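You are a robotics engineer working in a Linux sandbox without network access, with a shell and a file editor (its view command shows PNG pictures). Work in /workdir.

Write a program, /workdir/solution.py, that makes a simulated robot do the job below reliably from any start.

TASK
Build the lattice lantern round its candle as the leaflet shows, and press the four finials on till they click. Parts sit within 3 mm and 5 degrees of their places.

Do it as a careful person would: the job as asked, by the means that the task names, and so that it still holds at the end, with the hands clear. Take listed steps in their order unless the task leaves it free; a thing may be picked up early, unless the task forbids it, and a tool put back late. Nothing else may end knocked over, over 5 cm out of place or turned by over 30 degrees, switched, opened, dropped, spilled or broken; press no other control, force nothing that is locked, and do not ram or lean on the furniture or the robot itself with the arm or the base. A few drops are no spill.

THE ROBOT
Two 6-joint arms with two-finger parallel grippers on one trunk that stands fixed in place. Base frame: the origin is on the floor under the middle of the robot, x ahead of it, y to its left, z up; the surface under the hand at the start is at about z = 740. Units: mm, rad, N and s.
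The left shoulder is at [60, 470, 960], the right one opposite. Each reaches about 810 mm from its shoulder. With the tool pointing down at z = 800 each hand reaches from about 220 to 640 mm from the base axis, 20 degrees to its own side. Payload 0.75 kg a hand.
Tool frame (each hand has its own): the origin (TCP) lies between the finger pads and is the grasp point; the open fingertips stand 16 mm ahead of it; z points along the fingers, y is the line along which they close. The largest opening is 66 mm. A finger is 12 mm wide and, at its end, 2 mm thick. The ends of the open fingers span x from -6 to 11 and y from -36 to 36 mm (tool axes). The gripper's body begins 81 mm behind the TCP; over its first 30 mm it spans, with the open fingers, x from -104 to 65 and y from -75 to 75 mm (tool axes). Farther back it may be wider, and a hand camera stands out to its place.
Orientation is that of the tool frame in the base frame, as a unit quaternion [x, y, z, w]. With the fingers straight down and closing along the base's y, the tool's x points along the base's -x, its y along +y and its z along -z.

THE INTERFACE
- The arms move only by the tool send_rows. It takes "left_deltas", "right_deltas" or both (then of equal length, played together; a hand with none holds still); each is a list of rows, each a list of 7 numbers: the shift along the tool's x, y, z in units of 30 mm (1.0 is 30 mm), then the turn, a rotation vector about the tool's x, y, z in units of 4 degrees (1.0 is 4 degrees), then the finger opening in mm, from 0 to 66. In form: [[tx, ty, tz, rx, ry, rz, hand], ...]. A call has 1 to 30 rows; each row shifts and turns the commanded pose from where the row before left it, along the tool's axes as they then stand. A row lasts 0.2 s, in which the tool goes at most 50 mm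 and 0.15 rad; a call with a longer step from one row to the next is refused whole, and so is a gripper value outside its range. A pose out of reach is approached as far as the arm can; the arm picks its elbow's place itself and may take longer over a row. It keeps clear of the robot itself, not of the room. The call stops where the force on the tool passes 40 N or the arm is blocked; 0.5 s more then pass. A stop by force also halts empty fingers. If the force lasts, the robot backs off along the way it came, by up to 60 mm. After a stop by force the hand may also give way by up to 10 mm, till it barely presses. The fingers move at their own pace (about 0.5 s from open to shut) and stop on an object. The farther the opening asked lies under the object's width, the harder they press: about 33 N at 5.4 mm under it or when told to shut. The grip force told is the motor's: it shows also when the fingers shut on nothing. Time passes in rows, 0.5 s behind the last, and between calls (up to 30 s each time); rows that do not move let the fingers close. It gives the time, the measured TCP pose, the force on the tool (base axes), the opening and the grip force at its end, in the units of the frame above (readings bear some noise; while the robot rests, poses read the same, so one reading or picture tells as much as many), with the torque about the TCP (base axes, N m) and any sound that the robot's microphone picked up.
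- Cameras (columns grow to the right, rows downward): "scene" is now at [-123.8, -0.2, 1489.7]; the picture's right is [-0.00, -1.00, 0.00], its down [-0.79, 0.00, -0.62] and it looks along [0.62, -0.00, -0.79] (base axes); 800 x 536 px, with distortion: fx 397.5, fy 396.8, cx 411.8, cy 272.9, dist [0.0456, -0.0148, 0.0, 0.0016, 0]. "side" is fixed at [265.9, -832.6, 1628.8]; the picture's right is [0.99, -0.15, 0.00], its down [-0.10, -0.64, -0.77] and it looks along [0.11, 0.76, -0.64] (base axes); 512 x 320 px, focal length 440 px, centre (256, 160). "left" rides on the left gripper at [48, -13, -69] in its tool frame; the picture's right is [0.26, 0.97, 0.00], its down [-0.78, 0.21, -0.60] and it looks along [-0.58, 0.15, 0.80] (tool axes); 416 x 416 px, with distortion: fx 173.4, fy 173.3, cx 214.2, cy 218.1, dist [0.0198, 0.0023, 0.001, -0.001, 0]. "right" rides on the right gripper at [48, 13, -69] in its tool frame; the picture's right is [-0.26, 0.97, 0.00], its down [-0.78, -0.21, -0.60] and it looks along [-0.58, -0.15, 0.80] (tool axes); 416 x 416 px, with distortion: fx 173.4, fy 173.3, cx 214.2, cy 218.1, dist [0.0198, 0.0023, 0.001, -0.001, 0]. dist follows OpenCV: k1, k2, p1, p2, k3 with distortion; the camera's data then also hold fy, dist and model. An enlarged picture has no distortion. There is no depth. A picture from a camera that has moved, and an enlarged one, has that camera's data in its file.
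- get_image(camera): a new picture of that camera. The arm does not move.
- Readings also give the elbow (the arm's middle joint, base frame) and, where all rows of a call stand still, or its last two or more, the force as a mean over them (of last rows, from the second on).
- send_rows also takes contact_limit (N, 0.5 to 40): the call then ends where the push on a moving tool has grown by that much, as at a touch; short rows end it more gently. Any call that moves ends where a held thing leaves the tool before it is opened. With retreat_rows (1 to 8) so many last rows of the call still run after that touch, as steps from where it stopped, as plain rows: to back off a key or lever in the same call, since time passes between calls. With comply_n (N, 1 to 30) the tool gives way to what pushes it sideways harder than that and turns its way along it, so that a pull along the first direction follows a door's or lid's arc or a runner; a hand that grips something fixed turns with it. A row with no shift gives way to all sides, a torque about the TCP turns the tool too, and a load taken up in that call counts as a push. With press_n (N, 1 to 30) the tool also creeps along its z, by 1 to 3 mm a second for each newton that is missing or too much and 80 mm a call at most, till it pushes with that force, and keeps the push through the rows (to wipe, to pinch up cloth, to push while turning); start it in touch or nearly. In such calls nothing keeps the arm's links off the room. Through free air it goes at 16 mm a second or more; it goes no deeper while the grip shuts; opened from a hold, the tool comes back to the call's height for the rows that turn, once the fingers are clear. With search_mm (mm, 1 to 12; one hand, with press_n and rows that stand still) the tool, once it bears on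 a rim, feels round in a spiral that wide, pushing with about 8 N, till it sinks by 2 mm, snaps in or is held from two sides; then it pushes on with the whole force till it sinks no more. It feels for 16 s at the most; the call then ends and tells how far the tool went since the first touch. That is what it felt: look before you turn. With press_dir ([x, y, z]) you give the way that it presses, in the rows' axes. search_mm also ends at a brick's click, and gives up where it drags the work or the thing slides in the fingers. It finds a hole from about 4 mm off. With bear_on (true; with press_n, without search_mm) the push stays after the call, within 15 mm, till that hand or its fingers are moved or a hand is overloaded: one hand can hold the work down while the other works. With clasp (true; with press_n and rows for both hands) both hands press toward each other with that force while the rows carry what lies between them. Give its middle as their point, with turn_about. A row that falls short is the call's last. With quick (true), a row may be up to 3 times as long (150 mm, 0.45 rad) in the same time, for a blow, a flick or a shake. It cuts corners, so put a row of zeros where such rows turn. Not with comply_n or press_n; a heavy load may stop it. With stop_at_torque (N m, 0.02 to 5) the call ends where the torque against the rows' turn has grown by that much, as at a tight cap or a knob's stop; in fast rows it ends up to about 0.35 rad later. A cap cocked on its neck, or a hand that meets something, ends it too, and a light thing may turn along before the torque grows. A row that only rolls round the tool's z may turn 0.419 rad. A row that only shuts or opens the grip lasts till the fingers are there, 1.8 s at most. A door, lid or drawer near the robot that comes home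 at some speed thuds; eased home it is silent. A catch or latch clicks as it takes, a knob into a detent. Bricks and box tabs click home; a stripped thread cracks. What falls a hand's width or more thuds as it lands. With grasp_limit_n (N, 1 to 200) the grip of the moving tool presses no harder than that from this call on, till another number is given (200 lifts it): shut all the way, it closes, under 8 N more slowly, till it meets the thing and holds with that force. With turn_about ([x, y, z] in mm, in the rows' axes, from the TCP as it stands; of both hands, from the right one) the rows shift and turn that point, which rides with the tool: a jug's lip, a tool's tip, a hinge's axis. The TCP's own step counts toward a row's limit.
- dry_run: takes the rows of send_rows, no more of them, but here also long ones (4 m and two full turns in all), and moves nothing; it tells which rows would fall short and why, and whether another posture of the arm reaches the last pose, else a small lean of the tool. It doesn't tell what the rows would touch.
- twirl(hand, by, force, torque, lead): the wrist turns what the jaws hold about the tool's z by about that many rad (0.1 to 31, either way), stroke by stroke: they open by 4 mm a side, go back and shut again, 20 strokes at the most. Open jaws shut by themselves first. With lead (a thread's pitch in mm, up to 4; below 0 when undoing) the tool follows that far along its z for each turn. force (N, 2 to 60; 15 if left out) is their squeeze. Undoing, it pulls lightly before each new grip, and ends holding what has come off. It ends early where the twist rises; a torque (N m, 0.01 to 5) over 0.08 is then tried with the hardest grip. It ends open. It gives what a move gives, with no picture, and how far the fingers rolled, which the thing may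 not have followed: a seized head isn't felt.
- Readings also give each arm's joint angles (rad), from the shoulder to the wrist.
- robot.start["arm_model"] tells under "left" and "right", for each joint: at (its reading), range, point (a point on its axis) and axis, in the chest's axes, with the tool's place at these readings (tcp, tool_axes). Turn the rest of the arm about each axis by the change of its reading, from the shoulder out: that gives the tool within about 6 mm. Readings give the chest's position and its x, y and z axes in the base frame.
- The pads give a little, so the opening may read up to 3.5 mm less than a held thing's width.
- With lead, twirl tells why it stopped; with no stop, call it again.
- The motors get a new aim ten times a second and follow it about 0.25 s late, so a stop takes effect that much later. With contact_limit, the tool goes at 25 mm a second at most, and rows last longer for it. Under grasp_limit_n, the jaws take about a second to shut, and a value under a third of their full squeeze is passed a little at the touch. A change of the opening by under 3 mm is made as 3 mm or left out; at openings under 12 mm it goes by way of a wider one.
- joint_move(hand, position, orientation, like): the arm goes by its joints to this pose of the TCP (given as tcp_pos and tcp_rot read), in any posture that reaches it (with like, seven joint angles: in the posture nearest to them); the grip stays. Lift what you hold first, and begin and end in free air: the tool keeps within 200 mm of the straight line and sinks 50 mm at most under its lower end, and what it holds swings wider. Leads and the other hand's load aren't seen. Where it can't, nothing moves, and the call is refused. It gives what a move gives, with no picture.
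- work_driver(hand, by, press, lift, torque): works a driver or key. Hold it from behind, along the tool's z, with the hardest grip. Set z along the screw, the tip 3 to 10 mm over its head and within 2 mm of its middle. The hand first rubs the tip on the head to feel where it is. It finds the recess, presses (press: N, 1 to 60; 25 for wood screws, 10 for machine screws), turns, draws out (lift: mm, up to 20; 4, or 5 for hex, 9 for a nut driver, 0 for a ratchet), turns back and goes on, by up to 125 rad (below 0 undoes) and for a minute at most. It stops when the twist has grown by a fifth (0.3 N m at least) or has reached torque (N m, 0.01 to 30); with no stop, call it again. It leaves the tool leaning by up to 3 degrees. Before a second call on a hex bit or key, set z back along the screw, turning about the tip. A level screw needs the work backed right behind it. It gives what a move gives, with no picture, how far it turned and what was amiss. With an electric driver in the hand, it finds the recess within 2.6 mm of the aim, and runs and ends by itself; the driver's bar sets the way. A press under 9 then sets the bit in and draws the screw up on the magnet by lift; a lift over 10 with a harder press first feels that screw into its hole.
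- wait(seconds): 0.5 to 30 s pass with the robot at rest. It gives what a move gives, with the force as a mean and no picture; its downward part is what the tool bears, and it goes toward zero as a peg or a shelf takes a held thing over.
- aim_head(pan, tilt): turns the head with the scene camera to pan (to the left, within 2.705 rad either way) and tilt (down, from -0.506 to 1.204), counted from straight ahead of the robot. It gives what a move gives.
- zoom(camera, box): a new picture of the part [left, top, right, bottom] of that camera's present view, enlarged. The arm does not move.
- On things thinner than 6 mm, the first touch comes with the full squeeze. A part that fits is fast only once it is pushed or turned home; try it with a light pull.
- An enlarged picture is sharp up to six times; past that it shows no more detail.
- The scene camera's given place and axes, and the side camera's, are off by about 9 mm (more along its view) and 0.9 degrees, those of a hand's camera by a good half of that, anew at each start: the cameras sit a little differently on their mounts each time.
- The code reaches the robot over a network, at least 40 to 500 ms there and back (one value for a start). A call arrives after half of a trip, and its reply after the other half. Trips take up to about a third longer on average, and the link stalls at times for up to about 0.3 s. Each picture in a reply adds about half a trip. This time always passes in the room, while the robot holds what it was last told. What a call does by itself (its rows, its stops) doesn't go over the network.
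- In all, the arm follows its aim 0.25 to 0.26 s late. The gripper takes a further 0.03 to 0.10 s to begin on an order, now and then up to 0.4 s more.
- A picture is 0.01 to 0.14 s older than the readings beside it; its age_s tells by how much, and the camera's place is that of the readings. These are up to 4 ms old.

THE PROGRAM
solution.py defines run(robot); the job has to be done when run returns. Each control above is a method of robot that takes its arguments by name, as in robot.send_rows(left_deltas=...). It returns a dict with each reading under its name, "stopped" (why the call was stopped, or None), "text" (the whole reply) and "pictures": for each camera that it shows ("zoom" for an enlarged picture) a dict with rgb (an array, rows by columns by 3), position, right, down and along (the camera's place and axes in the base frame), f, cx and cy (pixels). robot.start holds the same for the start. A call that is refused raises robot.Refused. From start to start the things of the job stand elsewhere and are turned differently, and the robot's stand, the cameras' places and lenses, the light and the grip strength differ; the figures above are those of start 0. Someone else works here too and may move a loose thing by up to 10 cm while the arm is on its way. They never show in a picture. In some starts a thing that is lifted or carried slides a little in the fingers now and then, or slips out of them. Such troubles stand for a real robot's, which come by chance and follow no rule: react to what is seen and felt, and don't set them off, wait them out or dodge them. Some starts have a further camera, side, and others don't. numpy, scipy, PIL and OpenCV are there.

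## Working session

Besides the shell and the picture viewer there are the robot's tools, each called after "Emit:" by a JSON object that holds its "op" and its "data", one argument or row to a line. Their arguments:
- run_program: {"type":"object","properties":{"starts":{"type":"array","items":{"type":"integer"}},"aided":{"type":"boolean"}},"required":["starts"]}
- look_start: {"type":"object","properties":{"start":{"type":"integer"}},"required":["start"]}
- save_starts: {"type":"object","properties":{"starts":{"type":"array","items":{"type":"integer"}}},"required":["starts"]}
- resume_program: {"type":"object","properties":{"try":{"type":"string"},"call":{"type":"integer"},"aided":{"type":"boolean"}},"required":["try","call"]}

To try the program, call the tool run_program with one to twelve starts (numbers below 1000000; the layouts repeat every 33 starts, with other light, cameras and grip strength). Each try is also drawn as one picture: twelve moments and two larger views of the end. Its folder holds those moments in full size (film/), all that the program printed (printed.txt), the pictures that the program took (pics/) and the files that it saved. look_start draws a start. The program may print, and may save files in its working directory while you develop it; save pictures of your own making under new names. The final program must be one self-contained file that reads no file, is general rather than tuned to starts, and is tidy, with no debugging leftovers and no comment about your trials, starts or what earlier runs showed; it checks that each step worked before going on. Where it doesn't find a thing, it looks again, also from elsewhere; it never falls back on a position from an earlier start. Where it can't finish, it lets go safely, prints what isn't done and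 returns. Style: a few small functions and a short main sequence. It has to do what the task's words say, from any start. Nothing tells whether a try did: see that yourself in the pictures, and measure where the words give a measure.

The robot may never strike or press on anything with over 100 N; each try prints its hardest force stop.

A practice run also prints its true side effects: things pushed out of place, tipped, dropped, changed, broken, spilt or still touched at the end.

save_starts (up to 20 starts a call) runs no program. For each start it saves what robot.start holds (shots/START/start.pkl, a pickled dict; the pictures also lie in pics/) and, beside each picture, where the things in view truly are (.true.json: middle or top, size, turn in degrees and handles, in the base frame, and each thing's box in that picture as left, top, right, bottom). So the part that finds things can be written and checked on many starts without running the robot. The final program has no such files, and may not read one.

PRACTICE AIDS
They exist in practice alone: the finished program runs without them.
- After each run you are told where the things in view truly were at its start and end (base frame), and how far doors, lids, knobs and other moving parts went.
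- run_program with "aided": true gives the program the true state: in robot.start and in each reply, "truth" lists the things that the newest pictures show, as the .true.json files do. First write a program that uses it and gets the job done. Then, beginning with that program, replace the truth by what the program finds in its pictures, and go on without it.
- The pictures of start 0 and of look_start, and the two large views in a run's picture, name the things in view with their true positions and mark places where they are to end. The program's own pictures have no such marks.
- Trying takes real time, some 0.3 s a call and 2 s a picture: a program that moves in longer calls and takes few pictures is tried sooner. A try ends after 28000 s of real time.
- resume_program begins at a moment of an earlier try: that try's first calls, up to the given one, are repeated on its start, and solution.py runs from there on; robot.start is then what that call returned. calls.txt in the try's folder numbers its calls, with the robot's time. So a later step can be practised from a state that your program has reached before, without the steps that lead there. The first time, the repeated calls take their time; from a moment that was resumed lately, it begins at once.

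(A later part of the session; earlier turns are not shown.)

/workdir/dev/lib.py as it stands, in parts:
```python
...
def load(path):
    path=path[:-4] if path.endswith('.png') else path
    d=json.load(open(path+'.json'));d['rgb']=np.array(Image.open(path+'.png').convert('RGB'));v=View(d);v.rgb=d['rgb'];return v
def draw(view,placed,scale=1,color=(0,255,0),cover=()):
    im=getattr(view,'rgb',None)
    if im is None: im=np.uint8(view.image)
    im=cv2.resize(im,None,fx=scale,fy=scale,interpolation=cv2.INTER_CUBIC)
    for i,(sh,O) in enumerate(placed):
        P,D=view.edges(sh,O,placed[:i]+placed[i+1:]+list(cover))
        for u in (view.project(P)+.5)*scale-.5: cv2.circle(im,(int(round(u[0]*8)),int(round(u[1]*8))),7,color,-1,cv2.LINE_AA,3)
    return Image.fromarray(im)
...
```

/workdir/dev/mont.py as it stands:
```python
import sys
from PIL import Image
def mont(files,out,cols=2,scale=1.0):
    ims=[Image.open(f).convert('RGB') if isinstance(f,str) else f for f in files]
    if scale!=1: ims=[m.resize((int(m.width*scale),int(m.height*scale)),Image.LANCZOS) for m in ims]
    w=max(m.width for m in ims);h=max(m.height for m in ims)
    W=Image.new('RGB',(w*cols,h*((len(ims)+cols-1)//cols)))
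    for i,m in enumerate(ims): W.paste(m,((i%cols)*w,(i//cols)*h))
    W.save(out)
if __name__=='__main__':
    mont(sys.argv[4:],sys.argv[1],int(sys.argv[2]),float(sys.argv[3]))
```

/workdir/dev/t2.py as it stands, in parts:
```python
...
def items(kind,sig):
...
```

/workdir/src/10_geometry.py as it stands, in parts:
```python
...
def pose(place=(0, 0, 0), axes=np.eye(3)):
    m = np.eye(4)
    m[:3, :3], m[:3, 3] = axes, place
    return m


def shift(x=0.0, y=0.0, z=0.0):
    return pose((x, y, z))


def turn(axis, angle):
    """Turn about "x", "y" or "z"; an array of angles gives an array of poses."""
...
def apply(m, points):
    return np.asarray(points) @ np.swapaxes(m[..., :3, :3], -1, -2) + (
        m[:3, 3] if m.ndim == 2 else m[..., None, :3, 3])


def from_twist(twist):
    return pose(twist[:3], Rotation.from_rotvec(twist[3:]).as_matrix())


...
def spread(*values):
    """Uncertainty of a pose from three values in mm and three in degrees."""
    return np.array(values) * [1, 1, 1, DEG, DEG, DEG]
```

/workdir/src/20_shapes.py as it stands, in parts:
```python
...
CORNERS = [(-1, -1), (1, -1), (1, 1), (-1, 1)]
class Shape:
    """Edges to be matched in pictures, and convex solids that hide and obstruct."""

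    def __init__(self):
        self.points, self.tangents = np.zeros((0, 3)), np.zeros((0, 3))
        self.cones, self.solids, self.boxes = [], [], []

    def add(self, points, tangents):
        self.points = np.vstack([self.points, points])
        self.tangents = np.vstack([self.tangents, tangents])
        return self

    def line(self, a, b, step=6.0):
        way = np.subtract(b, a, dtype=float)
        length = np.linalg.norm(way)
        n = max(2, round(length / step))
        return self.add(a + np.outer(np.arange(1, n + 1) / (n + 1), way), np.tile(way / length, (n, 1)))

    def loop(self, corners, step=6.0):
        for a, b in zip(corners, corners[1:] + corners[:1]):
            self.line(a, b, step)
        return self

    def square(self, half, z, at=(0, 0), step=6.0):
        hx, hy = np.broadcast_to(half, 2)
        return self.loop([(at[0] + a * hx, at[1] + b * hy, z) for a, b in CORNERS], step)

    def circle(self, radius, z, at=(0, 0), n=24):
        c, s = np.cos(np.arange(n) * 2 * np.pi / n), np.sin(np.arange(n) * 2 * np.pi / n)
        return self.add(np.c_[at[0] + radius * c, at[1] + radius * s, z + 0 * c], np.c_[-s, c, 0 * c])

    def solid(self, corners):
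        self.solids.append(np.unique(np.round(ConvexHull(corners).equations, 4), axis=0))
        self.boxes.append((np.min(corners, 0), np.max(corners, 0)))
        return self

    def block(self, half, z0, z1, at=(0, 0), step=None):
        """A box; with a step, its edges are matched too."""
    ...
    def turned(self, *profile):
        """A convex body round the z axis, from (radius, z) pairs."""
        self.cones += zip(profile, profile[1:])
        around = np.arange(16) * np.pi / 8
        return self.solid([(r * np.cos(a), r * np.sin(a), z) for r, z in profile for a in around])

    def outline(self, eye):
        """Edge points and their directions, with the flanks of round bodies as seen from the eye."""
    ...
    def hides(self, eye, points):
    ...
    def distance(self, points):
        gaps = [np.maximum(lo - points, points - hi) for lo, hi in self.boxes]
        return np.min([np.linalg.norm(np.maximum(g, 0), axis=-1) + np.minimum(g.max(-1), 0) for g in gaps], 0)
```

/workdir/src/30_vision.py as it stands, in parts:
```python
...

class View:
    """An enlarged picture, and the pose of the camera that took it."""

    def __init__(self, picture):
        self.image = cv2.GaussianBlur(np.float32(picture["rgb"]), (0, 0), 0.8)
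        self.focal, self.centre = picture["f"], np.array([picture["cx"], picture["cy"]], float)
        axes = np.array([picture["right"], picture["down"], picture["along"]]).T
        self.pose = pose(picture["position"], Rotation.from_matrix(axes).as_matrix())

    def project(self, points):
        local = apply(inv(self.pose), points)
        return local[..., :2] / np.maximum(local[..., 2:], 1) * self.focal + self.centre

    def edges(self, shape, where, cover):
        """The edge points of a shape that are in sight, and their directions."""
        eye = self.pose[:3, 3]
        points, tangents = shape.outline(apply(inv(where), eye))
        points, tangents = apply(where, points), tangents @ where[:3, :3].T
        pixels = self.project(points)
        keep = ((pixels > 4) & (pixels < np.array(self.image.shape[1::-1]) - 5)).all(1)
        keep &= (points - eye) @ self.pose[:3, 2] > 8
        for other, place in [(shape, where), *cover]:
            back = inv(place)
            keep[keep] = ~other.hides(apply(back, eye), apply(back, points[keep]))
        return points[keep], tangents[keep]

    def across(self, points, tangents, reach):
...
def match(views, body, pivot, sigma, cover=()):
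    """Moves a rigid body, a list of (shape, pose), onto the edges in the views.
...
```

```bash
cd /workdir/src
python - <<'E'
s=open('20_shapes.py').read()
s=s.replace('''    """Edges to be matched in pictures, and convex solids that hide and obstruct."""

    def __init__(self):
        self.points, self.tangents = np.zeros((0, 3)), np.zeros((0, 3))
        self.cones, self.solids, self.boxes = [], [], []
''','''    """Edges and coloured spots to be matched in pictures, and convex solids that hide and obstruct."""

    def __init__(self, name=""):
        self.name = name
        self.points, self.tangents = np.zeros((0, 3)), np.zeros((0, 3))
        self.cones, self.solids, self.hulls, self.spots = [], [], [], []

    def paint(self, colour, *points):
        self.spots += [(colour, point) for point in points]
        return self
''')
s=s.replace("self.boxes.append((np.min(corners, 0), np.max(corners, 0)))","self.hulls.append(np.array(corners, float))")
s=s.replace('''        gaps = [np.maximum(lo - points, points - hi) for lo, hi in self.boxes]
''','''        """From the boxes round the solids to each point; below zero inside."""
        gaps = [np.maximum(hull.min(0) - points, points - hull.max(0)) for hull in self.hulls]
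''')
open('20_shapes.py','w').write(s)
E
cat > 22_parts.py <<'E'


def base_shape():
    shape = Shape("base").block(75, 0, 22, step=8).turned((29, 22), (29, 28)).circle(24.5, 28).circle(29, 28)
    for a, b in CORNERS:
        shape.square(6.2, 22, (54 * a, 54 * b), 3).paint("walnut", (30 * a, 55 * b, 22), (55 * a, 30 * b, 22))
    return shape.paint("walnut", (0, 0, 22))


def post_shape():
    """The origin is under the shaft; the grooves face +x and +y."""
    shape = Shape("post").block(10, 0, 130).block(5.9, -15, 0, step=3).square(10, 0, step=4)
    shape.turned((4, 130), (4, 153.4), (2.4, 155)).circle(2.4, 155, n=8)
    section = [(-10, -10), (10, -10), (10, -3), (5, -3), (5, 3), (10, 3),
               (10, 10), (3, 10), (3, 5), (-3, 5), (-3, 10), (-10, 10)]
    for corner in section:
        if 5 not in corner:
            shape.line((*corner, 0), (*corner, 130), 10)
    shape.loop([(*corner, 130) for corner in section], 4)
    return shape.paint("walnut", (0, 0, 115), (0, 0, 70), (0, 0, 25)).paint("maple", (0, 0, 147))


def pane_shape():
    shape = Shape("pane").block((48.5, 2.5), 0, 129, step=8)
    for y in (-2.5, 2.5):
        shape.loop([(-38.8, y, 8.7), (38.8, y, 8.7), (38.8, y, 120.3), (-38.8, y, 120.3)], 10)
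        for flank in (-1.25, 1.25):
            for x in (-19.5, 0, 19.5):
                shape.add([(x + flank, y, z) for z in (20, 58, 77, 112)], [(0, 0, 1)] * 4)
            for z in (30.7, 45.8, 89.8, 103.8):
                shape.add([(x, y, z + flank) for x in (-30, -10, 10, 30)], [(1, 0, 0)] * 4)
    return shape.paint("maple", (-30, 0, 125), (30, 0, 125), (-44, 0, 95), (44, 0, 95))


def crown_shape():
    shape = Shape("crown")
    for (a, b), z in itertools.product(CORNERS, (0, 14)):
        shape.circle(4.4, z, (54 * a, 54 * b), 10).line((70 * a, 70 * b, z / 2), (70 * a, 70 * b, 7 + z / 2))
        shape.paint("walnut", (54 * a, 30 * b, 14) if z else (30 * a, 54 * b, 14))
    for side, z in ((-53, 0), (53, 14)):
        shape.block((17, 70), 0, 14, (side, 0)).block((70, 17), 0, 14, (0, side))
        shape.square(70, z, step=8).square(36, z, step=8)
    return shape


def grille_shape():
    shape = Shape("grille").block(42, 6, 11, step=6).block(35.5, 0, 6)
    shape.turned((7, 11), (10, 24), (10, 32), (7, 35)).circle(7, 35, n=12)
    for a, b in itertools.product((-21, 0, 21), repeat=2):
        if a or b:
            shape.square(7, 11, (a, b), 5).paint("cherry", (a * 5 / 3, b * 5 / 3, 11))
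    return shape


def hand_shape(opening):
    shape = Shape("hand")
    for side in (-1, 1):
        shape.solid([(x, side * (opening / 2 + y), z) for z, xs, ys in
                     ((16, (-4, 6), (0, 2)), (-24, (-17, 18), (3, 18)), (-38, (-22, 23), (4, 21)),
                      (-54, (-16, 16), (5, 21))) for x in xs for y in ys])
    return shape


BASE, POST, PANE, CROWN, GRILLE = base_shape(), post_shape(), pane_shape(), crown_shape(), grille_shape()
SOCKET = (Shape("socket").turned((24, 0), (24, 22)).circle(24, 0).circle(24, 22).circle(20.5, 22)
          .paint("brass", (0, 0, 11), *[(15.7 * a, 15.7 * b, 22) for a, b in CORNERS]))
CANDLE = (Shape("candle").turned((18.5, 0), (18.5, 50)).circle(18.5, 0).circle(18.5, 50)
          .turned((2.4, 52), (4, 58), (0.8, 68)).paint("maple", (0, 0, 58), (0, 0, 61))
          .paint("wax", (0, 0, 20), (0, 12, 45), (0, -12, 45)))
FINIAL = (Shape("finial").turned((9, 0), (9, 17), (6, 21.5), (1, 25)).circle(9, 0, n=16).circle(4.5, 0, n=10)
          .paint("maple", (0, 0, 11), (0, 0, 17), *[(3.5 * a, 3.5 * b, 9) for a, b in CORNERS]))
POST_RACK = (Shape("post rack").block((105.5, 17.3), 0, 20, (84, 0), 10)
             .paint("pine", (-17, 0, 20), (-21, 0, 10)))
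PANE_RACK = (Shape("pane rack").block((102, 58.2), 0, 36, (81, 0), 10)
             .paint("pine", (-14, 0, 36), (-21, -40, 18), (-21, 40, 18)))
LEAFLET = (Shape("leaflet").block((1, 210), 0, 297, step=10)
           .paint("paper", *[(0, y, z) for y in (-150, 150) for z in (20, 170)]))
POST_SLOTS = [shift(56 * k, 0, 20) @ turn("z", -QUARTER) for k in range(4)]
PANE_SLOTS = [shift(54 * k, 0, 6) @ turn("z", -QUARTER) for k in range(4)]
E
cat > 40_search.py <<'E'


# ---------------------------------------------------------------- searching the table

# Mean and spread of log(red / green), log(green / blue) and log(green), against the table top.
COLOURS = {"walnut": ((0.29, 0.20, -0.90), (0.08, 0.10, 0.38)),
           "cherry": ((0.26, 0.17, -0.17), (0.05, 0.06, 0.22)),
           "maple": ((0.18, 0.29, -0.30), (0.06, 0.11, 0.45)),
           "pine": ((0.17, 0.42, -0.50), (0.06, 0.10, 0.60)),
           "brass": ((0.09, 0.48, 0.05), (0.09, 0.20, 0.40)),
           "wax": ((0.02, 0.06, 0.05), (0.05, 0.10, 0.40)),
           "paper": ((0.03, 0.04, -0.35), (0.06, 0.08, 0.40)),
           "table": ((0.01, 0.01, -0.10), (0.05, 0.06, 0.45))}
CELL = 3.0
GRID = np.stack(np.meshgrid(np.arange(220, 790, CELL), np.arange(-540, 570, CELL), [0.0], indexing="ij"), -1)[:, :, 0]


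def sample(view, image, points):
    pixels = np.float32(view.project(points).reshape(-1, 2))
    values = [cv2.remap(image, chunk[None], None, cv2.INTER_LINEAR)[0]
              for chunk in np.array_split(pixels, len(pixels) // 30000 + 1)]
    return np.concatenate(values).reshape(np.shape(points)[:-1] + image.shape[2:])


def colour_maps(view):
    """How well each pixel fits each of the colours."""
    seen = sample(view, view.image, GRID.reshape(-1, 3) + [0, 0, TABLE])
    grey = seen[np.ptp(seen, axis=1) < 0.2 * seen.max(1)]
    white = np.median(grey[grey[:, 1] > 0.6 * np.percentile(grey[:, 1], 90)], 0)
    red, green, blue = np.log((view.image + 8) / (white + 8)).transpose(2, 0, 1)
    tone = np.dstack([red - green, green - blue, green])
    return {name: np.float32(np.exp(-0.5 * (((tone - mean) / width) ** 4).sum(2)))
            for name, (mean, width) in COLOURS.items()}


def edge_maps(view):
    """How strong an edge lies near each pixel, for eight directions of its course."""
    slopes = [cv2.Sobel(view.image, -1, dx, 1 - dx) / 8 for dx in (1, 0)]
    light = cv2.blur(view.image.mean(2), (7, 7)) + 40
    maps = []
    for angle in np.arange(8) * np.pi / 8:
        c, s = float(np.cos(angle)), float(np.sin(angle))
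        strength = np.maximum(np.linalg.norm(c * slopes[1] - s * slopes[0], axis=2)
                              - np.linalg.norm(c * slopes[0] + s * slopes[1], axis=2), 0) / light
        maps.append(cv2.blur(cv2.dilate(strength / (strength + 0.05), np.ones((3, 3))), (3, 3)))
    return maps


def silhouettes(view, placed):
    mask = np.zeros(view.image.shape[:2], np.uint8)
    for shape, where in placed:
        for hull in shape.hulls:
            cv2.fillConvexPoly(mask, cv2.convexHull(np.int32(np.rint(view.project(apply(where, hull))))), 1)
    return cv2.dilate(mask, np.ones((3, 3))) > 0


def likely_places(view, body, rests, known):
    """Where on the table a body may be, likeliest first; for each place its likeliest resting poses."""
    explained = silhouettes(view, known)
    colours = {name: np.where(explained, np.float32(0.2), fits) for name, fits in colour_maps(view).items()}
    edges = [np.where(explained, np.float32(0.2), strength) for strength in edge_maps(view)]
    cells, scores = GRID.reshape(-1, 3), np.zeros((len(rests), GRID.size // 3))
    for rest, score in zip(rests, scores):
        spots = [(colours[name], apply(rest @ where, spot)) for shape, where in body for name, spot in shape.spots]
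        left, missing = np.arange(len(cells)), np.zeros(len(cells))
        for fits, spot in spots:
            if len(left):
                missing[left] += (1 - sample(view, fits, cells[left] + spot)) / len(spots)
                left = left[missing[left] < 0.5]
        if len(left):
            middle = np.median(cells[left], 0)
            whole = View.boundless(view)
            placed = [(shape, shift(*middle) @ rest @ where) for shape, where in body]
            points, tangents = map(np.vstack, zip(*[whole.edges(*part, placed) for part in placed]))
            course = view.project(points + tangents) - view.project(points)
            bins = np.rint(np.arctan2(course[:, 1], course[:, 0]) * 8 / np.pi).astype(int) % 8
            picked = np.unique(np.linspace(0, len(points) - 1, 70).astype(int))
            score[left] = (1 - missing[left]) * np.mean(
                [sample(view, edges[bins[i]], cells[left] + points[i] - middle) for i in picked], 0)
    best = scores.max(0)
    while best.max() > 0.22:
        cell = cells[best.argmax()]
        near = np.flatnonzero(np.linalg.norm(cells - cell, axis=1) < 8)
        yield [shift(*cells[near[scores[k, near].argmax()]]) @ rests[k]
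               for k in np.argsort(-scores[:, near].max(1))[:6] if scores[k, near].max() > 0]
        best[np.linalg.norm(cells - cell, axis=1) < 17] = 0
E
python - <<'E'
s=open('30_vision.py').read()
s=s.replace('''    def edges(self, shape, where, cover):
        """The edge points of a shape that are in sight, and their directions."""
        eye = self.pose[:3, 3]
        points, tangents = shape.outline(apply(inv(where), eye))
        points, tangents = apply(where, points), tangents @ where[:3, :3].T
        pixels = self.project(points)
        keep = ((pixels > 4) & (pixels < np.array(self.image.shape[1::-1]) - 5)).all(1)
        keep &= (points - eye) @ self.pose[:3, 2] > 8
        for other, place in [(shape, where), *cover]:
            back = inv(place)
            keep[keep] = ~other.hides(apply(back, eye), apply(back, points[keep]))
        return points[keep], tangents[keep]
''','''    def edges(self, shape, where, cover):
        """The edge points of a shape that show in the picture, and their directions."""
        points, tangents = edges_in_sight(self.pose[:3, 3], shape, where, cover)
        pixels = self.project(points)
        keep = ((pixels > 4) & (pixels < np.array(self.image.shape[1::-1]) - 5)).all(1)
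        keep &= apply(inv(self.pose), points)[:, 2] > 8
        return points[keep], tangents[keep]
''')
s=s.replace('''class View:''','''def edges_in_sight(eye, shape, where, cover):
    points, tangents = shape.outline(apply(inv(where), eye))
    points, tangents = apply(where, points), tangents @ where[:3, :3].T
    for other, place in [(shape, where), *cover]:
        back = inv(place)
        keep = ~other.hides(apply(back, eye), apply(back, points))
        points, tangents = points[keep], tangents[keep]
    return points, tangents


class View:''')
open('30_vision.py','w').write(s)
s=open('40_search.py').read()
s=s.replace("            whole = View.boundless(view)\n","").replace("whole.edges(*part, placed)","edges_in_sight(view.pose[:3, 3], *part, placed)")
open('40_search.py','w').write(s)
E
cd ../dev; cat > t5.py <<'E'
from lib import *
def yaws(n,span,rest=np.eye(4),first=0): return [shift(z=TABLE)@turn('z',first+a)@rest for a in np.arange(n)*span/n]
lying=shift(z=9)@turn('y',QUARTER)@shift(z=-12.5)
I=np.eye(4)
jobs=[('pr',[(POST_RACK,I)]+[(POST,m) for m in POST_SLOTS],yaws(1,1),1),('nr',[(PANE_RACK,I)]+[(PANE,m) for m in PANE_SLOTS],yaws(1,1),1),('base',[(BASE,I)],yaws(18,QUARTER),1),
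('crown',[(CROWN,I)],yaws(18,QUARTER,shift(z=6)),1),('grille',[(GRILLE,I)],yaws(12,QUARTER),1),('socket',[(SOCKET,I)],yaws(1,1),1),('candle',[(CANDLE,I)],yaws(1,1),1),('finial',[(FINIAL,I)],yaws(24,4*QUARTER,lying),4),('leaflet',[(LEAFLET,I)],yaws(9,18*DEG,turn('y',15*DEG),-8*DEG),1)]
ims=[]
for s in range(33,45):
    vs=[load(f) for f in sorted(glob.glob(f'../runs/009_start{s}/pics/*zoom.png'))];known=[];out=[]
    for name,body,rests,n in jobs:
        t=time.time();qs=[];got=0
        for k,cands in enumerate(itertools.islice(likely_places(vs[0],body,rests,known),n+2)):
            best=(0,None)
            for m in cands[:6 if name=='finial' else 2]:
                pl=[(a,m@b) for a,b in body];c=np.mean(np.vstack([apply(b,h) for a,b in pl for h in a.hulls]),0)
                C,q,_=match(vs[1:] if name!='leaflet' else vs[:1],pl,pose(c),spread(3,3,4,*((3,3) if name in('crown','leaflet') else (.6,.6)),8 if name=='finial' else 3),known)
                if q>best[0]: best=(q,C@m)
            qs.append(round(float(best[0]),2))
            if got<n and best[0]>0.45: known+=[(a,best[1]@b) for a,b in body];got+=1
            if got and name=='leaflet' and k==0: qs.append(Rotation.from_matrix(best[1][:3,:3]).as_euler('ZYX',degrees=True).round())
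        out.append(f'{name}{qs} {time.time()-t:.1f}s')
    print(s,*out);ims.append(draw(vs[0],known))
mont(ims[:6],'../pics/a.png',2);mont(ims[6:],'../pics/b.png',2)
E
python t5.py
```

```text
33 pr[0.65, 0.4, 0.54] 2.7s nr[0.71, 0.71] 2.2s base[0.87, 0.3, 0.83] 2.6s crown[0.82, 0.79, 0.81] 2.4s grille[0.83, 0.16, 0.14] 2.3s socket[0.61] 1.4s candle[0.38, 0.39, 0.26] 1.7s finial[0.72, 0.65, 0.62, 0.66, 0.42, 0.44] 4.6s leaflet[0.3, 0.44, 0.24] 2.5s
34 pr[0.58, 0.6, 0.37] 2.6s nr[0.67, 0.22] 2.1s base[0.75, 0.19, 0.14] 2.5s crown[0.55, 0.54, 0.55] 2.4s grille[0.58, 0.14, 0.15] 2.2s socket[0.49] 1.4s candle[0.3, 0.33, 0.28] 1.6s finial[0.7, 0.61, 0.51, 0.4, 0.16, 0.42] 4.3s leaflet[0.4, 0.24, 0.35] 2.4s
35 pr[0.56, 0.3, 0.36] 2.5s nr[0.46, 0.22] 2.1s base[0.47, 0.25, 0.74] 2.5s crown[0.55, 0.4, 0.51] 2.4s grille[0.54, 0.22, 0.13] 2.3s socket[0.47] 1.4s candle[0.32, 0.06, 0.1] 1.7s finial[0.57, 0.48, 0.68, 0.51, 0.33, 0.4] 4.3s leaflet[0.67, array([ 5., 15.,  5.]), 0.31, 0.36] 2.3s
36 pr[0.45, 0.35, 0.12] 2.4s nr[0.28] 1.7s base[0.38, 0.36, 0.35] 2.4s crown[0.58, 0.36, 0.42] 2.4s grille[0.51, 0.18, 0.26] 2.2s socket[0.26] 1.4s candle[0.4, 0.3, 0.12] 1.6s finial[0.56, 0.55, 0.54, 0.45, 0.29, 0.44] 4.1s leaflet[0.23, 0.27, 0.35] 2.4s
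37 pr[0.61, 0.47, 0.39] 2.6s nr[0.72, 0.26] 2.1s base[0.87, 0.28, 0.82] 2.6s crown[0.74, 0.51, 0.39] 2.5s grille[0.74, 0.13, 0.12] 2.3s socket[0.53] 1.3s candle[0.35, 0.1, 0.05] 1.6s finial[0.68, 0.54, 0.64, 0.59, 0.59, 0.51] 4.2s leaflet[0.22, 0.21, 0.3] 2.1s
38 pr[0.63, 0.76, 0.39] 2.4s nr[0.72, 0.34, 0.78] 2.4s base[0.88, 0.28, 0.94] 2.6s crown[0.62, 0.71, 0.76] 2.4s grille[0.69, 0.15, 0.16] 2.2s socket[0.74] 1.4s candle[0.29, 0.08, 0.18] 1.6s finial[0.63, 0.68, 0.61, 0.65, 0.41, 0.62] 4.4s leaflet[0.4, 0.43, 0.43] 2.5s
39 pr[0.69, 0.44, 0.7] 2.5s nr[0.31] 1.7s base[0.9, 0.27, 0.18] 2.4s crown[0.83, 0.85, 0.45] 2.2s grille[0.8, 0.15, 0.11] 2.1s socket[0.59] 1.3s candle[0.45, 0.11, 0.18] 1.5s finial[0.69, 0.7, 0.58, 0.36, 0.45, 0.38] 4.0s leaflet[0.65, array([ 6., 15.,  3.]), 0.37, 0.32] 2.4s
40 pr[0.69, 0.28, 0.52] 2.6s nr[0.74] 1.7s base[0.89, 0.23, 0.22] 2.6s crown[0.75, 0.65, 0.37] 2.5s grille[0.79, 0.17, 0.19] 2.5s socket[0.52] 1.5s candle[0.5, 0.25, 0.15] 1.7s finial[0.65, 0.65, 0.79, 0.38, 0.46, 0.24] 4.7s leaflet[0.5, array([-8., 12., -2.]), 0.34, 0.35] 2.4s
41 pr[0.72, 0.73, 0.59] 2.8s nr[0.69, 0.55] 2.2s base[0.83, 0.81, 0.22] 2.5s crown[0.82, 0.7, 0.43] 2.4s grille[0.73, 0.12, 0.35] 2.2s socket[] 1.3s candle[0.38, 0.17] 1.5s finial[0.59, 0.57, 0.56, 0.63] 3.3s leaflet[0.62, array([ 6., 16.,  3.]), 0.28, 0.28] 2.6s
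42 pr[0.53, 0.2, 0.33] 2.4s nr[0.72, 0.16] 2.2s base[0.87, 0.25, 0.87] 2.7s crown[0.79, 0.83, 0.68] 2.7s grille[0.78, 0.12, 0.12] 2.4s socket[0.71] 1.5s candle[0.34, 0.14, 0.33] 1.8s finial[0.63, 0.56, 0.6, 0.34, 0.34, 0.38] 4.4s leaflet[0.41, 0.23, 0.27] 2.3s
43 pr[0.55, 0.22, 0.18] 2.3s nr[0.69, 0.13] 2.0s base[0.84, 0.34, 0.89] 2.4s crown[0.8, 0.58, 0.82] 2.4s grille[0.8, 0.14, 0.14] 2.2s socket[0.66] 1.3s candle[0.44, 0.08, 0.08] 1.6s finial[0.62, 0.6, 0.27, 0.37, 0.37, 0.69] 4.5s leaflet[0.23, 0.73, 0.36] 2.1s
44 pr[0.5, 0.41, 0.56] 2.5s nr[] 1.3s base[0.34, 0.28, 0.28] 2.4s crown[0.51, 0.28, 0.3] 2.4s grille[0.55, 0.13, 0.13] 2.2s socket[0.26, 0.16] 1.4s candle[0.28, 0.18, 0.43] 1.6s finial[0.47, 0.4, 0.41, 0.55, 0.55, 0.47] 4.1s leaflet[0.58, array([ 0., 15.,  0.]), 0.55, 0.43] 2.5s
```

```bash
cd /workdir/src
python - <<'E'
s=open('40_search.py').read()
s=s[:s.index('def colour_maps')]+'''def silhouettes(view, placed, grown=0.0):
    mask = np.zeros(view.image.shape[:2], np.uint8)
    for shape, where in placed:
        for hull in shape.hulls:
            cv2.fillConvexPoly(mask, cv2.convexHull(np.int32(np.rint(view.project(apply(where, hull))))), 1)
    return cv2.distanceTransform(1 - mask, cv2.DIST_L2, 3) <= grown


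def table_white(view):
    seen = sample(view, view.image, GRID.reshape(-1, 3) + [0, 0, TABLE])
    grey = seen[np.ptp(seen, axis=1) < 0.2 * seen.max(1)]
    return np.median(grey[grey[:, 1] > 0.6 * np.percentile(grey[:, 1], 90)], 0)


def colour_map(view, colour):
    """How well each pixel fits a colour."""
    red, green, blue = np.log((view.image + 8) / (table_white(view) + 8)).transpose(2, 0, 1)
    mean, width = np.float32(COLOURS[colour])
    misfit = np.square((np.dstack([red - green, green - blue, green]) - mean) / width)
    return np.float32(np.exp(-0.5 * np.square(misfit).sum(2)))


def edge_maps(view):
    """How strong an edge lies near each pixel, for eight directions of its course."""
    dx, dy = (cv2.Sobel(view.image, -1, k, 1 - k) / 8 for k in (1, 0))
    xx, xy, yy = (dx * dx).sum(2), (dx * dy).sum(2), (dy * dy).sum(2)
    light = cv2.blur(view.image.mean(2), (7, 7)) + 40
    maps = []
    for angle in np.arange(8) * np.pi / 8:
        c, s = float(np.cos(angle)), float(np.sin(angle))
        along = np.maximum(c * c * xx + 2 * c * s * xy + s * s * yy, 0)
        strength = np.maximum(np.sqrt(abs(xx + yy - along)) - np.sqrt(along), 0) / light
        maps.append(cv2.blur(cv2.dilate(strength / (strength + 0.05), np.ones((3, 3))), (3, 3)))
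    return maps


def likeness(view, body, known):
    """How well the colours of a body show at its spots, and not round about it."""
    spots = [(colour, apply(where, spot)) for shape, where in body for colour, spot in shape.spots]
    maps = {colour: colour_map(view, colour) for colour in dict(spots)}
    free = ~silhouettes(view, known, 1)
    scale = view.focal / np.linalg.norm(spots[0][1] - view.pose[:3, 3])
    around = silhouettes(view, body, 9 * scale) & ~silhouettes(view, body, 3 * scale) & free
    inside = np.mean([sample(view, maps[colour], spot) for colour, spot in spots])
    return inside * (1 - maps[spots[0][0]][around].sum() / (around.sum() + 1))


def likely_places(view, body, rests, known, cells):
    """Where on the table a body may be, likeliest first; for each place its likeliest resting poses."""
    explained = silhouettes(view, known, 1)
    colours = {colour: np.where(explained, np.float32(0.3), colour_map(view, colour))
               for colour in {colour for shape, _ in body for colour, _ in shape.spots}}
    edges = [np.where(explained, np.float32(0.3), strength) for strength in edge_maps(view)]
    scores = np.zeros((len(rests), len(cells)))
    for rest, score in zip(rests, scores):
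        spots = [(colours[name], apply(rest @ where, spot)) for shape, where in body for name, spot in shape.spots]
        left, missing = np.arange(len(cells)), np.zeros(len(cells))
        for fits, spot in spots:
            if len(left):
                missing[left] += (1 - sample(view, fits, cells[left] + spot)) / len(spots)
                left = left[missing[left] < 0.6]
        if len(left):
            middle = cells[left[missing[left].argmin()]]
            placed = [(shape, shift(*middle) @ rest @ where) for shape, where in body]
            points, tangents = map(np.vstack, zip(*[edges_in_sight(view.pose[:3, 3], *part, placed)
                                                    for part in placed]))
            course = view.project(points + tangents) - view.project(points)
            bins = np.rint(np.arctan2(course[:, 1], course[:, 0]) * 8 / np.pi).astype(int) % 8
            picked = np.unique(np.linspace(0, len(points) - 1, 70).astype(int))
            score[left] = (1 - missing[left]) * np.mean(
                [sample(view, edges[bins[i]], cells[left] + points[i] - middle) for i in picked], 0)
    best = scores.max(0)
    while best.max() > 0.18:
        distance = np.linalg.norm(cells - cells[best.argmax()], axis=1)
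        near = np.flatnonzero(distance < 8)
        yield [shift(*cells[near[scores[k, near].argmax()]]) @ rests[k]
               for k in np.argsort(-scores[:, near].max(1))[:6] if scores[k, near].max() > 0]
        best[distance < 17] = 0
'''
open('40_search.py','w').write(s)
E
cat > 45_bench.py <<'E'


# ---------------------------------------------------------------- what is on the bench

class Trouble(Exception):
    """A step did not work out."""


def resting(count, span, *attitudes):
    """Poses on the table at the origin: each attitude at so many headings."""
    return [shift(z=TABLE) @ turn("z", span * k / count) @ attitude
            for attitude in attitudes or [np.eye(4)] for k in range(count)]


def lying(radius, length):
    return shift(z=radius) @ turn("y", QUARTER) @ shift(z=-length / 2)


LOOSE = {CROWN: (1, resting(18, QUARTER, shift(z=6))),
         GRILLE: (1, resting(12, QUARTER)),
         SOCKET: (1, resting(1, 0)),
         CANDLE: (1, resting(1, 0)),
         FINIAL: (4, resting(24, 4 * QUARTER, lying(9, 25)))}


def corners_of(placed):
    return np.vstack([apply(where, hull) for shape, where in placed for hull in shape.hulls])


def middle_of(placed):
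    corners = corners_of(placed)
    return (corners.min(0) + corners.max(0)) / 2


def moved(move, placed):
    return [(shape, move @ where) for shape, where in placed]


class Thing:
    def __init__(self, shape, where, state="loose"):
        self.shape, self.pose, self.state = shape, where, state  # fixed, racked, loose, held or built


class Bench:
    """The things on the table, in the frame of the head camera, levelled to the table top."""

    def __init__(self, robot):
        self.robot, self.things, self.cells = robot, [], GRID.reshape(-1, 3)
        robot.aim_head(pan=0.0, tilt=0.9)
        self.wide = View(robot.get_image(camera="scene")["pictures"]["scene"])

    def all(self, *kinds):
        """The things that have one of these shapes or states."""
        return [thing for thing in self.things if thing.shape in kinds or thing.state in kinds]

    def placed(self, *left_out):
        return [(thing.shape, thing.pose) for thing in self.things
                if thing not in left_out and thing.state not in ("held", *left_out)]

    def view(self, points, margin=10):
        """The head camera's picture of these points."""
        pixels = self.wide.project(points)
        size = np.array(self.wide.image.shape[1::-1])
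        half = size * np.clip(((np.ptp(pixels, axis=0) / 2 + margin) / size).max(), 1 / 12, 1 / 2)
        middle = np.clip((pixels.min(0) + pixels.max(0)) / 2, half, size - half)
        box = [int(v) for v in (*(middle - half), *(middle + half))]
        view = View(self.robot.zoom(camera="scene", box=box)["pictures"]["zoom"])
        view.pose = self.wide.pose
        return view

    def overview(self):
        return self.view(self.cells + [0, 0, TABLE], 4)

    def search(self, overview, body, rests, sigma, tries=4):
        """The pose of a body that the overview shows and a closer picture bears out, or None."""
        known = self.placed()
        for poses in itertools.islice(likely_places(overview, body, rests, known, self.cells), tries):
            view = self.view(corners_of(moved(poses[0], body)))
            pivot = pose(middle_of(moved(poses[0], body)), overview.pose[:3, :3] if sigma[2] > 9 else np.eye(3))
            fits = [(*match([view], moved(where, body), pivot, sigma, known), where) for where in poses]
            move, quality, _, where = max(fits, key=lambda fit: fit[1])
            colours = likeness(overview, moved(move @ where, body), known)
            trace("search", body[0][0].name, (move @ where)[:3, 3], quality, colours)
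            if quality > 0.3 and quality * colours > 0.25:
                return move @ where
        return None

    def level(self, overview, standing):
        """Corrects the camera's height and tilt so that these things stand flat on the table."""
        places = np.array([thing.pose[:3, 3] for thing in standing])
        middle = places.mean(0)
        weight, pull = np.diag([20.0, DEG, DEG]) ** 2, np.zeros(3)
        weight = inv(weight)
        for thing, place in zip(standing, places):
            x, y, _ = place - middle
            effect = np.array([[1, y, -x], [0, 1, 0], [0, 0, 1]])
            trust = effect.T @ np.diag([0.7, 0.2 * DEG, 0.2 * DEG] ** np.array(-2.0))
            weight += trust @ effect
            pull += trust @ [TABLE - place[2], thing.pose[1, 2], -thing.pose[0, 2]]
        move = pose(middle) @ from_twist(np.r_[0, 0, np.linalg.solve(weight, pull), 0]) @ pose(-middle)
        self.wide.pose = overview.pose = move @ self.wide.pose
        for thing in self.things:
            thing.pose = move @ thing.pose

    def find_fixtures(self):
        """Finds the racks with their parts, the base, the table's edges and the leaflet."""
        overview, standing = self.overview(), []
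        for shape, parts, rests in ((POST_RACK, [(POST, slot) for slot in POST_SLOTS], resting(1, 0)),
                                    (PANE_RACK, [(PANE, slot) for slot in PANE_SLOTS], resting(1, 0)),
                                    (BASE, [], resting(18, QUARTER))):
            where = self.search(overview, [(shape, np.eye(4)), *parts], rests, spread(3, 3, 15, 1, 1, 2))
            if where is None:
                raise Trouble(f"the {shape.name} was not found")
            standing.append(Thing(shape, where, "fixed" if parts else "built"))
            self.things += [standing[-1]] + [Thing(part, where @ slot, "racked") for part, slot in parts]
            self.level(overview, standing)
        self.base = standing[-1]
        self.find_edges(overview)
        rests = [turn("z", -8 * DEG) @ rest for rest in resting(9, 18 * DEG, turn("y", 15 * DEG))]
        where = self.search(overview, [(LEAFLET, np.eye(4))], rests, spread(4, 4, 1, 0.3, 1, 2))
        if where is not None:
            self.things.append(Thing(LEAFLET, where, "fixed"))

    def find_edges(self, overview):
        """The table's near and side edges, from the bare top in front of the racks."""
        bare = sample(overview, colour_map(overview, "table"), GRID + [0, 0, TABLE]) > 0.5
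        x, y = GRID[:, 0, 0], GRID[0, :, 1]
        racks = np.array([rack.pose[:2, 3] for rack in self.all(POST_RACK, PANE_RACK)])
        between = (y > racks[:, 1].min()) & (y < racks[:, 1].max())
        rows = np.flatnonzero((bare[:, between].mean(1) < 0.3) & (x < racks[:, 0].min() - 30))
        front = x[rows.max() + 1] if len(rows) else x[0]
        off = bare[(x > front) & (x < front + 200)].mean(0) < 0.12
        right = np.max(y, where=off & (y < racks[:, 1].min() - 90), initial=y[0])
        left = np.min(y, where=off & (y > racks[:, 1].max() + 90), initial=y[-1])
        self.low, self.high = np.array([front, right]), np.array([x[-1], left])
        self.cells = self.cells[((self.cells[:, :2] > self.low - 9) & (self.cells[:, :2] < self.high + 30)).all(1)]

    def survey(self):
        """Checks the loose things, and searches for those that are gone or have not been seen."""
        overview = self.overview()
        for shape, (count, rests) in LOOSE.items():
            sigma = spread(3, 3, 4, 3, 3, 3) if shape is CROWN else spread(3, 3, 1, 0.6, 0.6, 7)
            while len(self.all(shape)) < count:
                where = self.search(overview, [(shape, np.eye(4))], rests, sigma)
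                if where is None:
                    break
                self.things.append(Thing(shape, where))
E
cat > 05_trace.py <<'E'
E
rm 05_trace.py; cat > 98_debug.py <<'E'


def trace(*values):
    with np.printoptions(precision=2, suppress=True, linewidth=200):
        print(*[round(float(v), 2) if isinstance(v, (float, np.floating)) else v for v in values])
E
cd ../dev; cat > fake.py <<'E'
from lib import *
class Fake:
    def __init__(s,start):
        d=f'/workdir/runs/009_start{start}/pics/';s.vs=[load(f) for f in sorted(glob.glob(d+'*zoom.png'))]
        f=sorted(glob.glob(d+'*scene.json'))[-1];s.cam=json.load(open(f));s.cam['rgb']=np.array(Image.open(f[:-4]+'png').convert('RGB'));s.n=0
    def aim_head(s,**k): pass
    def get_image(s,camera): return {'pictures':{'scene':s.cam}}
    def zoom(s,camera,box):
        s.n+=1;k=800/(box[2]-box[0]);f=s.cam['f']*k;c=(np.array([s.cam['cx'],s.cam['cy']])-box[:2])*k
        out=np.zeros((538,800,3),np.uint8)
        for i,v in enumerate([View(s.cam)]+s.vs):
            a=f/v.focal;A=np.array([[a,0,c[0]-a*v.centre[0]],[0,a,c[1]-a*v.centre[1]]]);src=s.cam['rgb'] if i==0 else v.rgb
            if a<0.7: src=cv2.GaussianBlur(src,(0,0),.4/a)
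            cv2.warpAffine(src,A,(800,538),out,cv2.INTER_LINEAR,cv2.BORDER_TRANSPARENT)
        return {'pictures':{'zoom':{**s.cam,'rgb':out,'f':f,'cx':c[0],'cy':c[1]}}}
E
cat > t6.py <<'E'
import lib
from fake import *
ims=[]
for s in range(33,45):
    log=[];lib.trace=lambda *v:log.append(f'{v[1]}:{v[3]:.2f}/{v[4]:.2f}')
    t=time.time();r=Fake(s);b=Bench(r);b.find_fixtures();b.survey()
    print(s,f'{time.time()-t:.0f}s',r.n,b.low,b.high,*log);ims.append(draw(b.overview(),b.placed()))
mont(ims[:6],'../pics/a.png',2);mont(ims[6:],'../pics/b.png',2)
E
python t6.py
```

```text
33 9s 20 [ 280. -288.] [787. 477.] post rack:0.70/0.47 pane rack:0.70/0.55 base:0.87/0.90 leaflet:0.37/0.10 leaflet:0.25/0.13 leaflet:0.30/0.21 leaflet:0.28/0.27 crown:0.79/0.97 grille:0.80/0.99 socket:0.60/0.91 candle:0.39/0.39 candle:0.12/0.33 candle:0.36/0.58 candle:0.13/0.39 finial:0.62/0.93 finial:0.61/0.91 finial:0.62/0.92 finial:0.67/0.91
34 9s 21 [ 232. -303.] [787. 396.] post rack:0.59/0.63 pane rack:0.68/0.71 base:0.82/0.77 leaflet:0.30/0.19 leaflet:0.29/0.13 leaflet:0.43/0.11 leaflet:0.16/0.15 crown:0.79/0.92 grille:0.78/0.99 socket:0.58/0.89 candle:0.17/0.58 candle:0.35/0.32 candle:0.10/0.36 candle:0.09/0.66 finial:0.68/0.92 finial:0.51/0.85 finial:0.60/0.88 finial:0.27/0.13 finial:0.64/0.50
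35 9s 20 [ 253. -327.] [787. 381.] post rack:0.52/0.70 pane rack:0.70/0.62 base:0.89/0.85 leaflet:0.26/0.05 leaflet:0.28/0.08 leaflet:0.25/0.06 leaflet:0.19/0.10 crown:0.80/0.94 grille:0.74/1.00 socket:0.65/0.93 candle:0.37/0.52 candle:0.15/0.35 candle:0.30/0.58 candle:0.20/0.36 finial:0.59/0.72 finial:0.58/0.85 finial:0.66/0.77 finial:0.70/0.94
36 9s 23 [ 292. -450.] [787. 315.] post rack:0.60/0.60 pane rack:0.69/0.49 base:0.86/0.94 leaflet:0.22/0.19 leaflet:0.28/0.07 leaflet:0.28/0.10 leaflet:0.24/0.08 crown:0.85/0.90 grille:0.79/0.99 socket:0.62/0.96 candle:0.39/0.41 candle:0.07/0.44 candle:0.10/0.00 candle:0.14/0.52 finial:0.70/0.90 finial:0.62/0.93 finial:0.65/0.86 finial:0.30/0.39 finial:0.32/0.44 finial:0.32/0.39 finial:0.32/0.65
37 9s 20 [ 298. -447.] [787. 318.] post rack:0.60/0.58 pane rack:0.72/0.50 base:0.89/0.92 leaflet:0.22/0.25 leaflet:0.18/0.30 leaflet:0.23/0.09 leaflet:0.20/0.30 crown:0.85/0.99 grille:0.84/0.99 socket:0.60/0.66 candle:0.11/0.93 candle:0.07/0.31 candle:0.38/0.48 candle:0.12/0.64 finial:0.71/0.97 finial:0.57/0.86 finial:0.66/0.93 finial:0.64/0.72
38 9s 20 [ 223. -291.] [787. 471.] post rack:0.72/0.60 pane rack:0.71/0.68 base:0.89/0.78 leaflet:0.24/0.15 leaflet:0.30/0.19 leaflet:0.26/0.16 leaflet:0.24/0.16 crown:0.85/0.97 grille:0.81/0.99 socket:0.68/0.63 candle:0.36/0.46 candle:0.07/0.74 candle:0.23/0.59 candle:0.12/0.51 finial:0.58/0.98 finial:0.70/0.90 finial:0.61/0.84 finial:0.66/0.59
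39 9s 22 [ 235. -390.] [787. 375.] post rack:0.63/0.72 pane rack:0.70/0.58 base:0.90/0.85 leaflet:0.25/0.21 leaflet:0.32/0.10 leaflet:0.26/0.23 leaflet:0.28/0.21 crown:0.82/0.98 grille:0.82/0.99 socket:0.15/0.24 socket:0.15/0.11 socket:0.14/0.17 candle:0.43/0.54 candle:0.05/0.56 candle:0.13/0.58 candle:0.10/0.75 finial:0.66/0.89 finial:0.66/0.92 finial:0.55/0.76 finial:0.50/0.74
40 8s 22 [ 241. -186.] [787. 483.] post rack:0.74/0.57 pane rack:0.72/0.66 base:0.89/0.67 leaflet:0.28/0.17 leaflet:0.48/0.14 leaflet:0.44/0.14 leaflet:0.21/0.20 crown:0.81/0.95 grille:0.85/0.98 socket:0.20/0.30 candle:0.43/0.53 candle:0.10/0.56 candle:0.25/0.58 candle:0.17/0.70 finial:0.66/0.89 finial:0.67/0.77 finial:0.37/0.19 finial:0.23/0.00 finial:0.43/0.43 finial:0.32/0.25
41 8s 20 [ 244. -321.] [787. 417.] post rack:0.67/0.70 pane rack:0.68/0.66 base:0.80/0.83 leaflet:0.26/0.14 leaflet:0.29/0.08 leaflet:0.28/0.16 leaflet:0.26/0.13 crown:0.81/0.81 grille:0.76/0.99 socket:0.11/0.03 candle:0.30/0.44 candle:0.17/0.58 candle:0.14/0.38 candle:0.15/0.50 finial:0.53/0.93 finial:0.56/0.64 finial:0.65/0.65 finial:0.56/0.80
42 8s 23 [ 280. -432.] [787. 336.] post rack:0.50/0.57 pane rack:0.69/0.51 base:0.87/0.90 leaflet:0.27/0.09 leaflet:0.28/0.07 leaflet:0.26/0.09 leaflet:0.26/0.10 crown:0.81/0.97 grille:0.76/0.99 socket:0.67/0.60 candle:0.34/0.42 candle:0.15/0.77 candle:0.10/0.70 candle:0.12/0.54 finial:0.60/0.96 finial:0.56/0.70 finial:0.56/0.77 finial:0.44/0.40 finial:0.41/0.40 finial:0.35/0.43 finial:0.32/0.38
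43 8s 23 [ 283. -450.] [787. 315.] post rack:0.58/0.47 pane rack:0.68/0.42 base:0.84/0.96 leaflet:0.19/0.16 leaflet:0.20/0.17 leaflet:0.14/0.27 leaflet:0.19/0.11 crown:0.81/0.96 grille:0.79/0.99 socket:0.58/0.76 candle:0.41/0.35 candle:0.08/0.37 candle:0.05/0.72 candle:0.22/0.40 finial:0.64/0.82 finial:0.58/0.96 finial:0.60/0.90 finial:0.25/0.78 finial:0.65/0.18 finial:0.23/0.64 finial:0.18/0.38
44 8s 24 [ 247. -390.] [787. 372.] post rack:0.69/0.74 pane rack:0.69/0.61 base:0.87/0.90 leaflet:0.38/0.21 leaflet:0.39/0.21 leaflet:0.38/0.21 leaflet:0.32/0.24 crown:0.83/0.93 grille:0.68/1.00 socket:0.55/0.93 candle:0.37/0.51 candle:0.15/0.70 candle:0.12/0.38 candle:0.20/0.59 finial:0.61/0.75 finial:0.59/0.81 finial:0.27/0.44 finial:0.55/0.78 finial:0.38/0.48 finial:0.29/0.27 finial:0.34/0.53 finial:0.39/0.23
```

```bash
cd /workdir/dev; cat > t7.py <<'E'
exec(open('t1.py').read())
ims=[]
for kind in ('candle','socket'):
  for s,vs,W in data:
    m=[m for k,m in W if k==kind][0];p=apply(m,(0,0,33 if kind=='candle' else 10))
    v=max(vs[1:],key=lambda v:min(*(v.project(p)),*([800,538]-v.project(p))));u=v.project(p).astype(int)
    ims.append(Image.fromarray(v.rgb).crop((u[0]-75,u[1]-75,u[0]+75,u[1]+75)).resize((250,250),Image.LANCZOS))
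    if kind=='socket':
        v=vs[0];w=table_white(v);c=np.log((sample(v,v.image,apply(m,[p for _,p in SOCKET.spots]))+8)/(w+8));print(s,np.c_[c[:,0]-c[:,1],c[:,1]-c[:,2],c[:,1]].ravel())
mont(ims,'../pics/a.png',6)
E
python t7.py
```

```text
33 [ 0.14  0.64  0.1   0.1   0.5   0.09  0.11  0.41 -0.04  0.13  0.49 -0.02  0.09  0.53  0.11]
34 [0.1  0.63 0.21 0.05 0.32 0.2  0.1  0.44 0.   0.06 0.5  0.2  0.05 0.48 0.16]
35 [0.1  0.64 0.18 0.09 0.44 0.09 0.04 0.52 0.26 0.05 0.48 0.18 0.06 0.34 0.18]
36 [0.1  0.57 0.2  0.04 0.4  0.21 0.02 0.29 0.23 0.08 0.35 0.13 0.05 0.38 0.14]
37 [ 0.16  0.71 -0.17  0.13  0.43 -0.11  0.16  0.6  -0.06  0.12  0.38 -0.11  0.13  0.41 -0.22]
38 [0.04 0.45 0.34 0.02 0.26 0.31 0.03 0.31 0.25 0.02 0.29 0.28 0.04 0.3  0.29]
39 [-0.03  0.31  0.32 -0.01  0.18  0.25 -0.02  0.2   0.25 -0.02  0.2   0.28 -0.02  0.17  0.29]
40 [-0.01  0.15  0.35  0.    0.03  0.3   0.02  0.11  0.17  0.01  0.05  0.2   0.02  0.11  0.28]
41 [0.01 0.19 0.26 0.02 0.15 0.23 0.02 0.08 0.2  0.01 0.13 0.23 0.02 0.21 0.19]
42 [ 0.17  0.7  -0.24  0.15  0.58 -0.2   0.16  0.62 -0.19  0.12  0.36 -0.24  0.15  0.46 -0.32]
43 [ 0.15  0.66 -0.2   0.09  0.32 -0.13  0.11  0.38 -0.21  0.14  0.54 -0.15  0.14  0.59 -0.13]
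44 [0.08 0.59 0.25 0.08 0.45 0.06 0.04 0.42 0.28 0.02 0.36 0.19 0.06 0.36 0.13]
```

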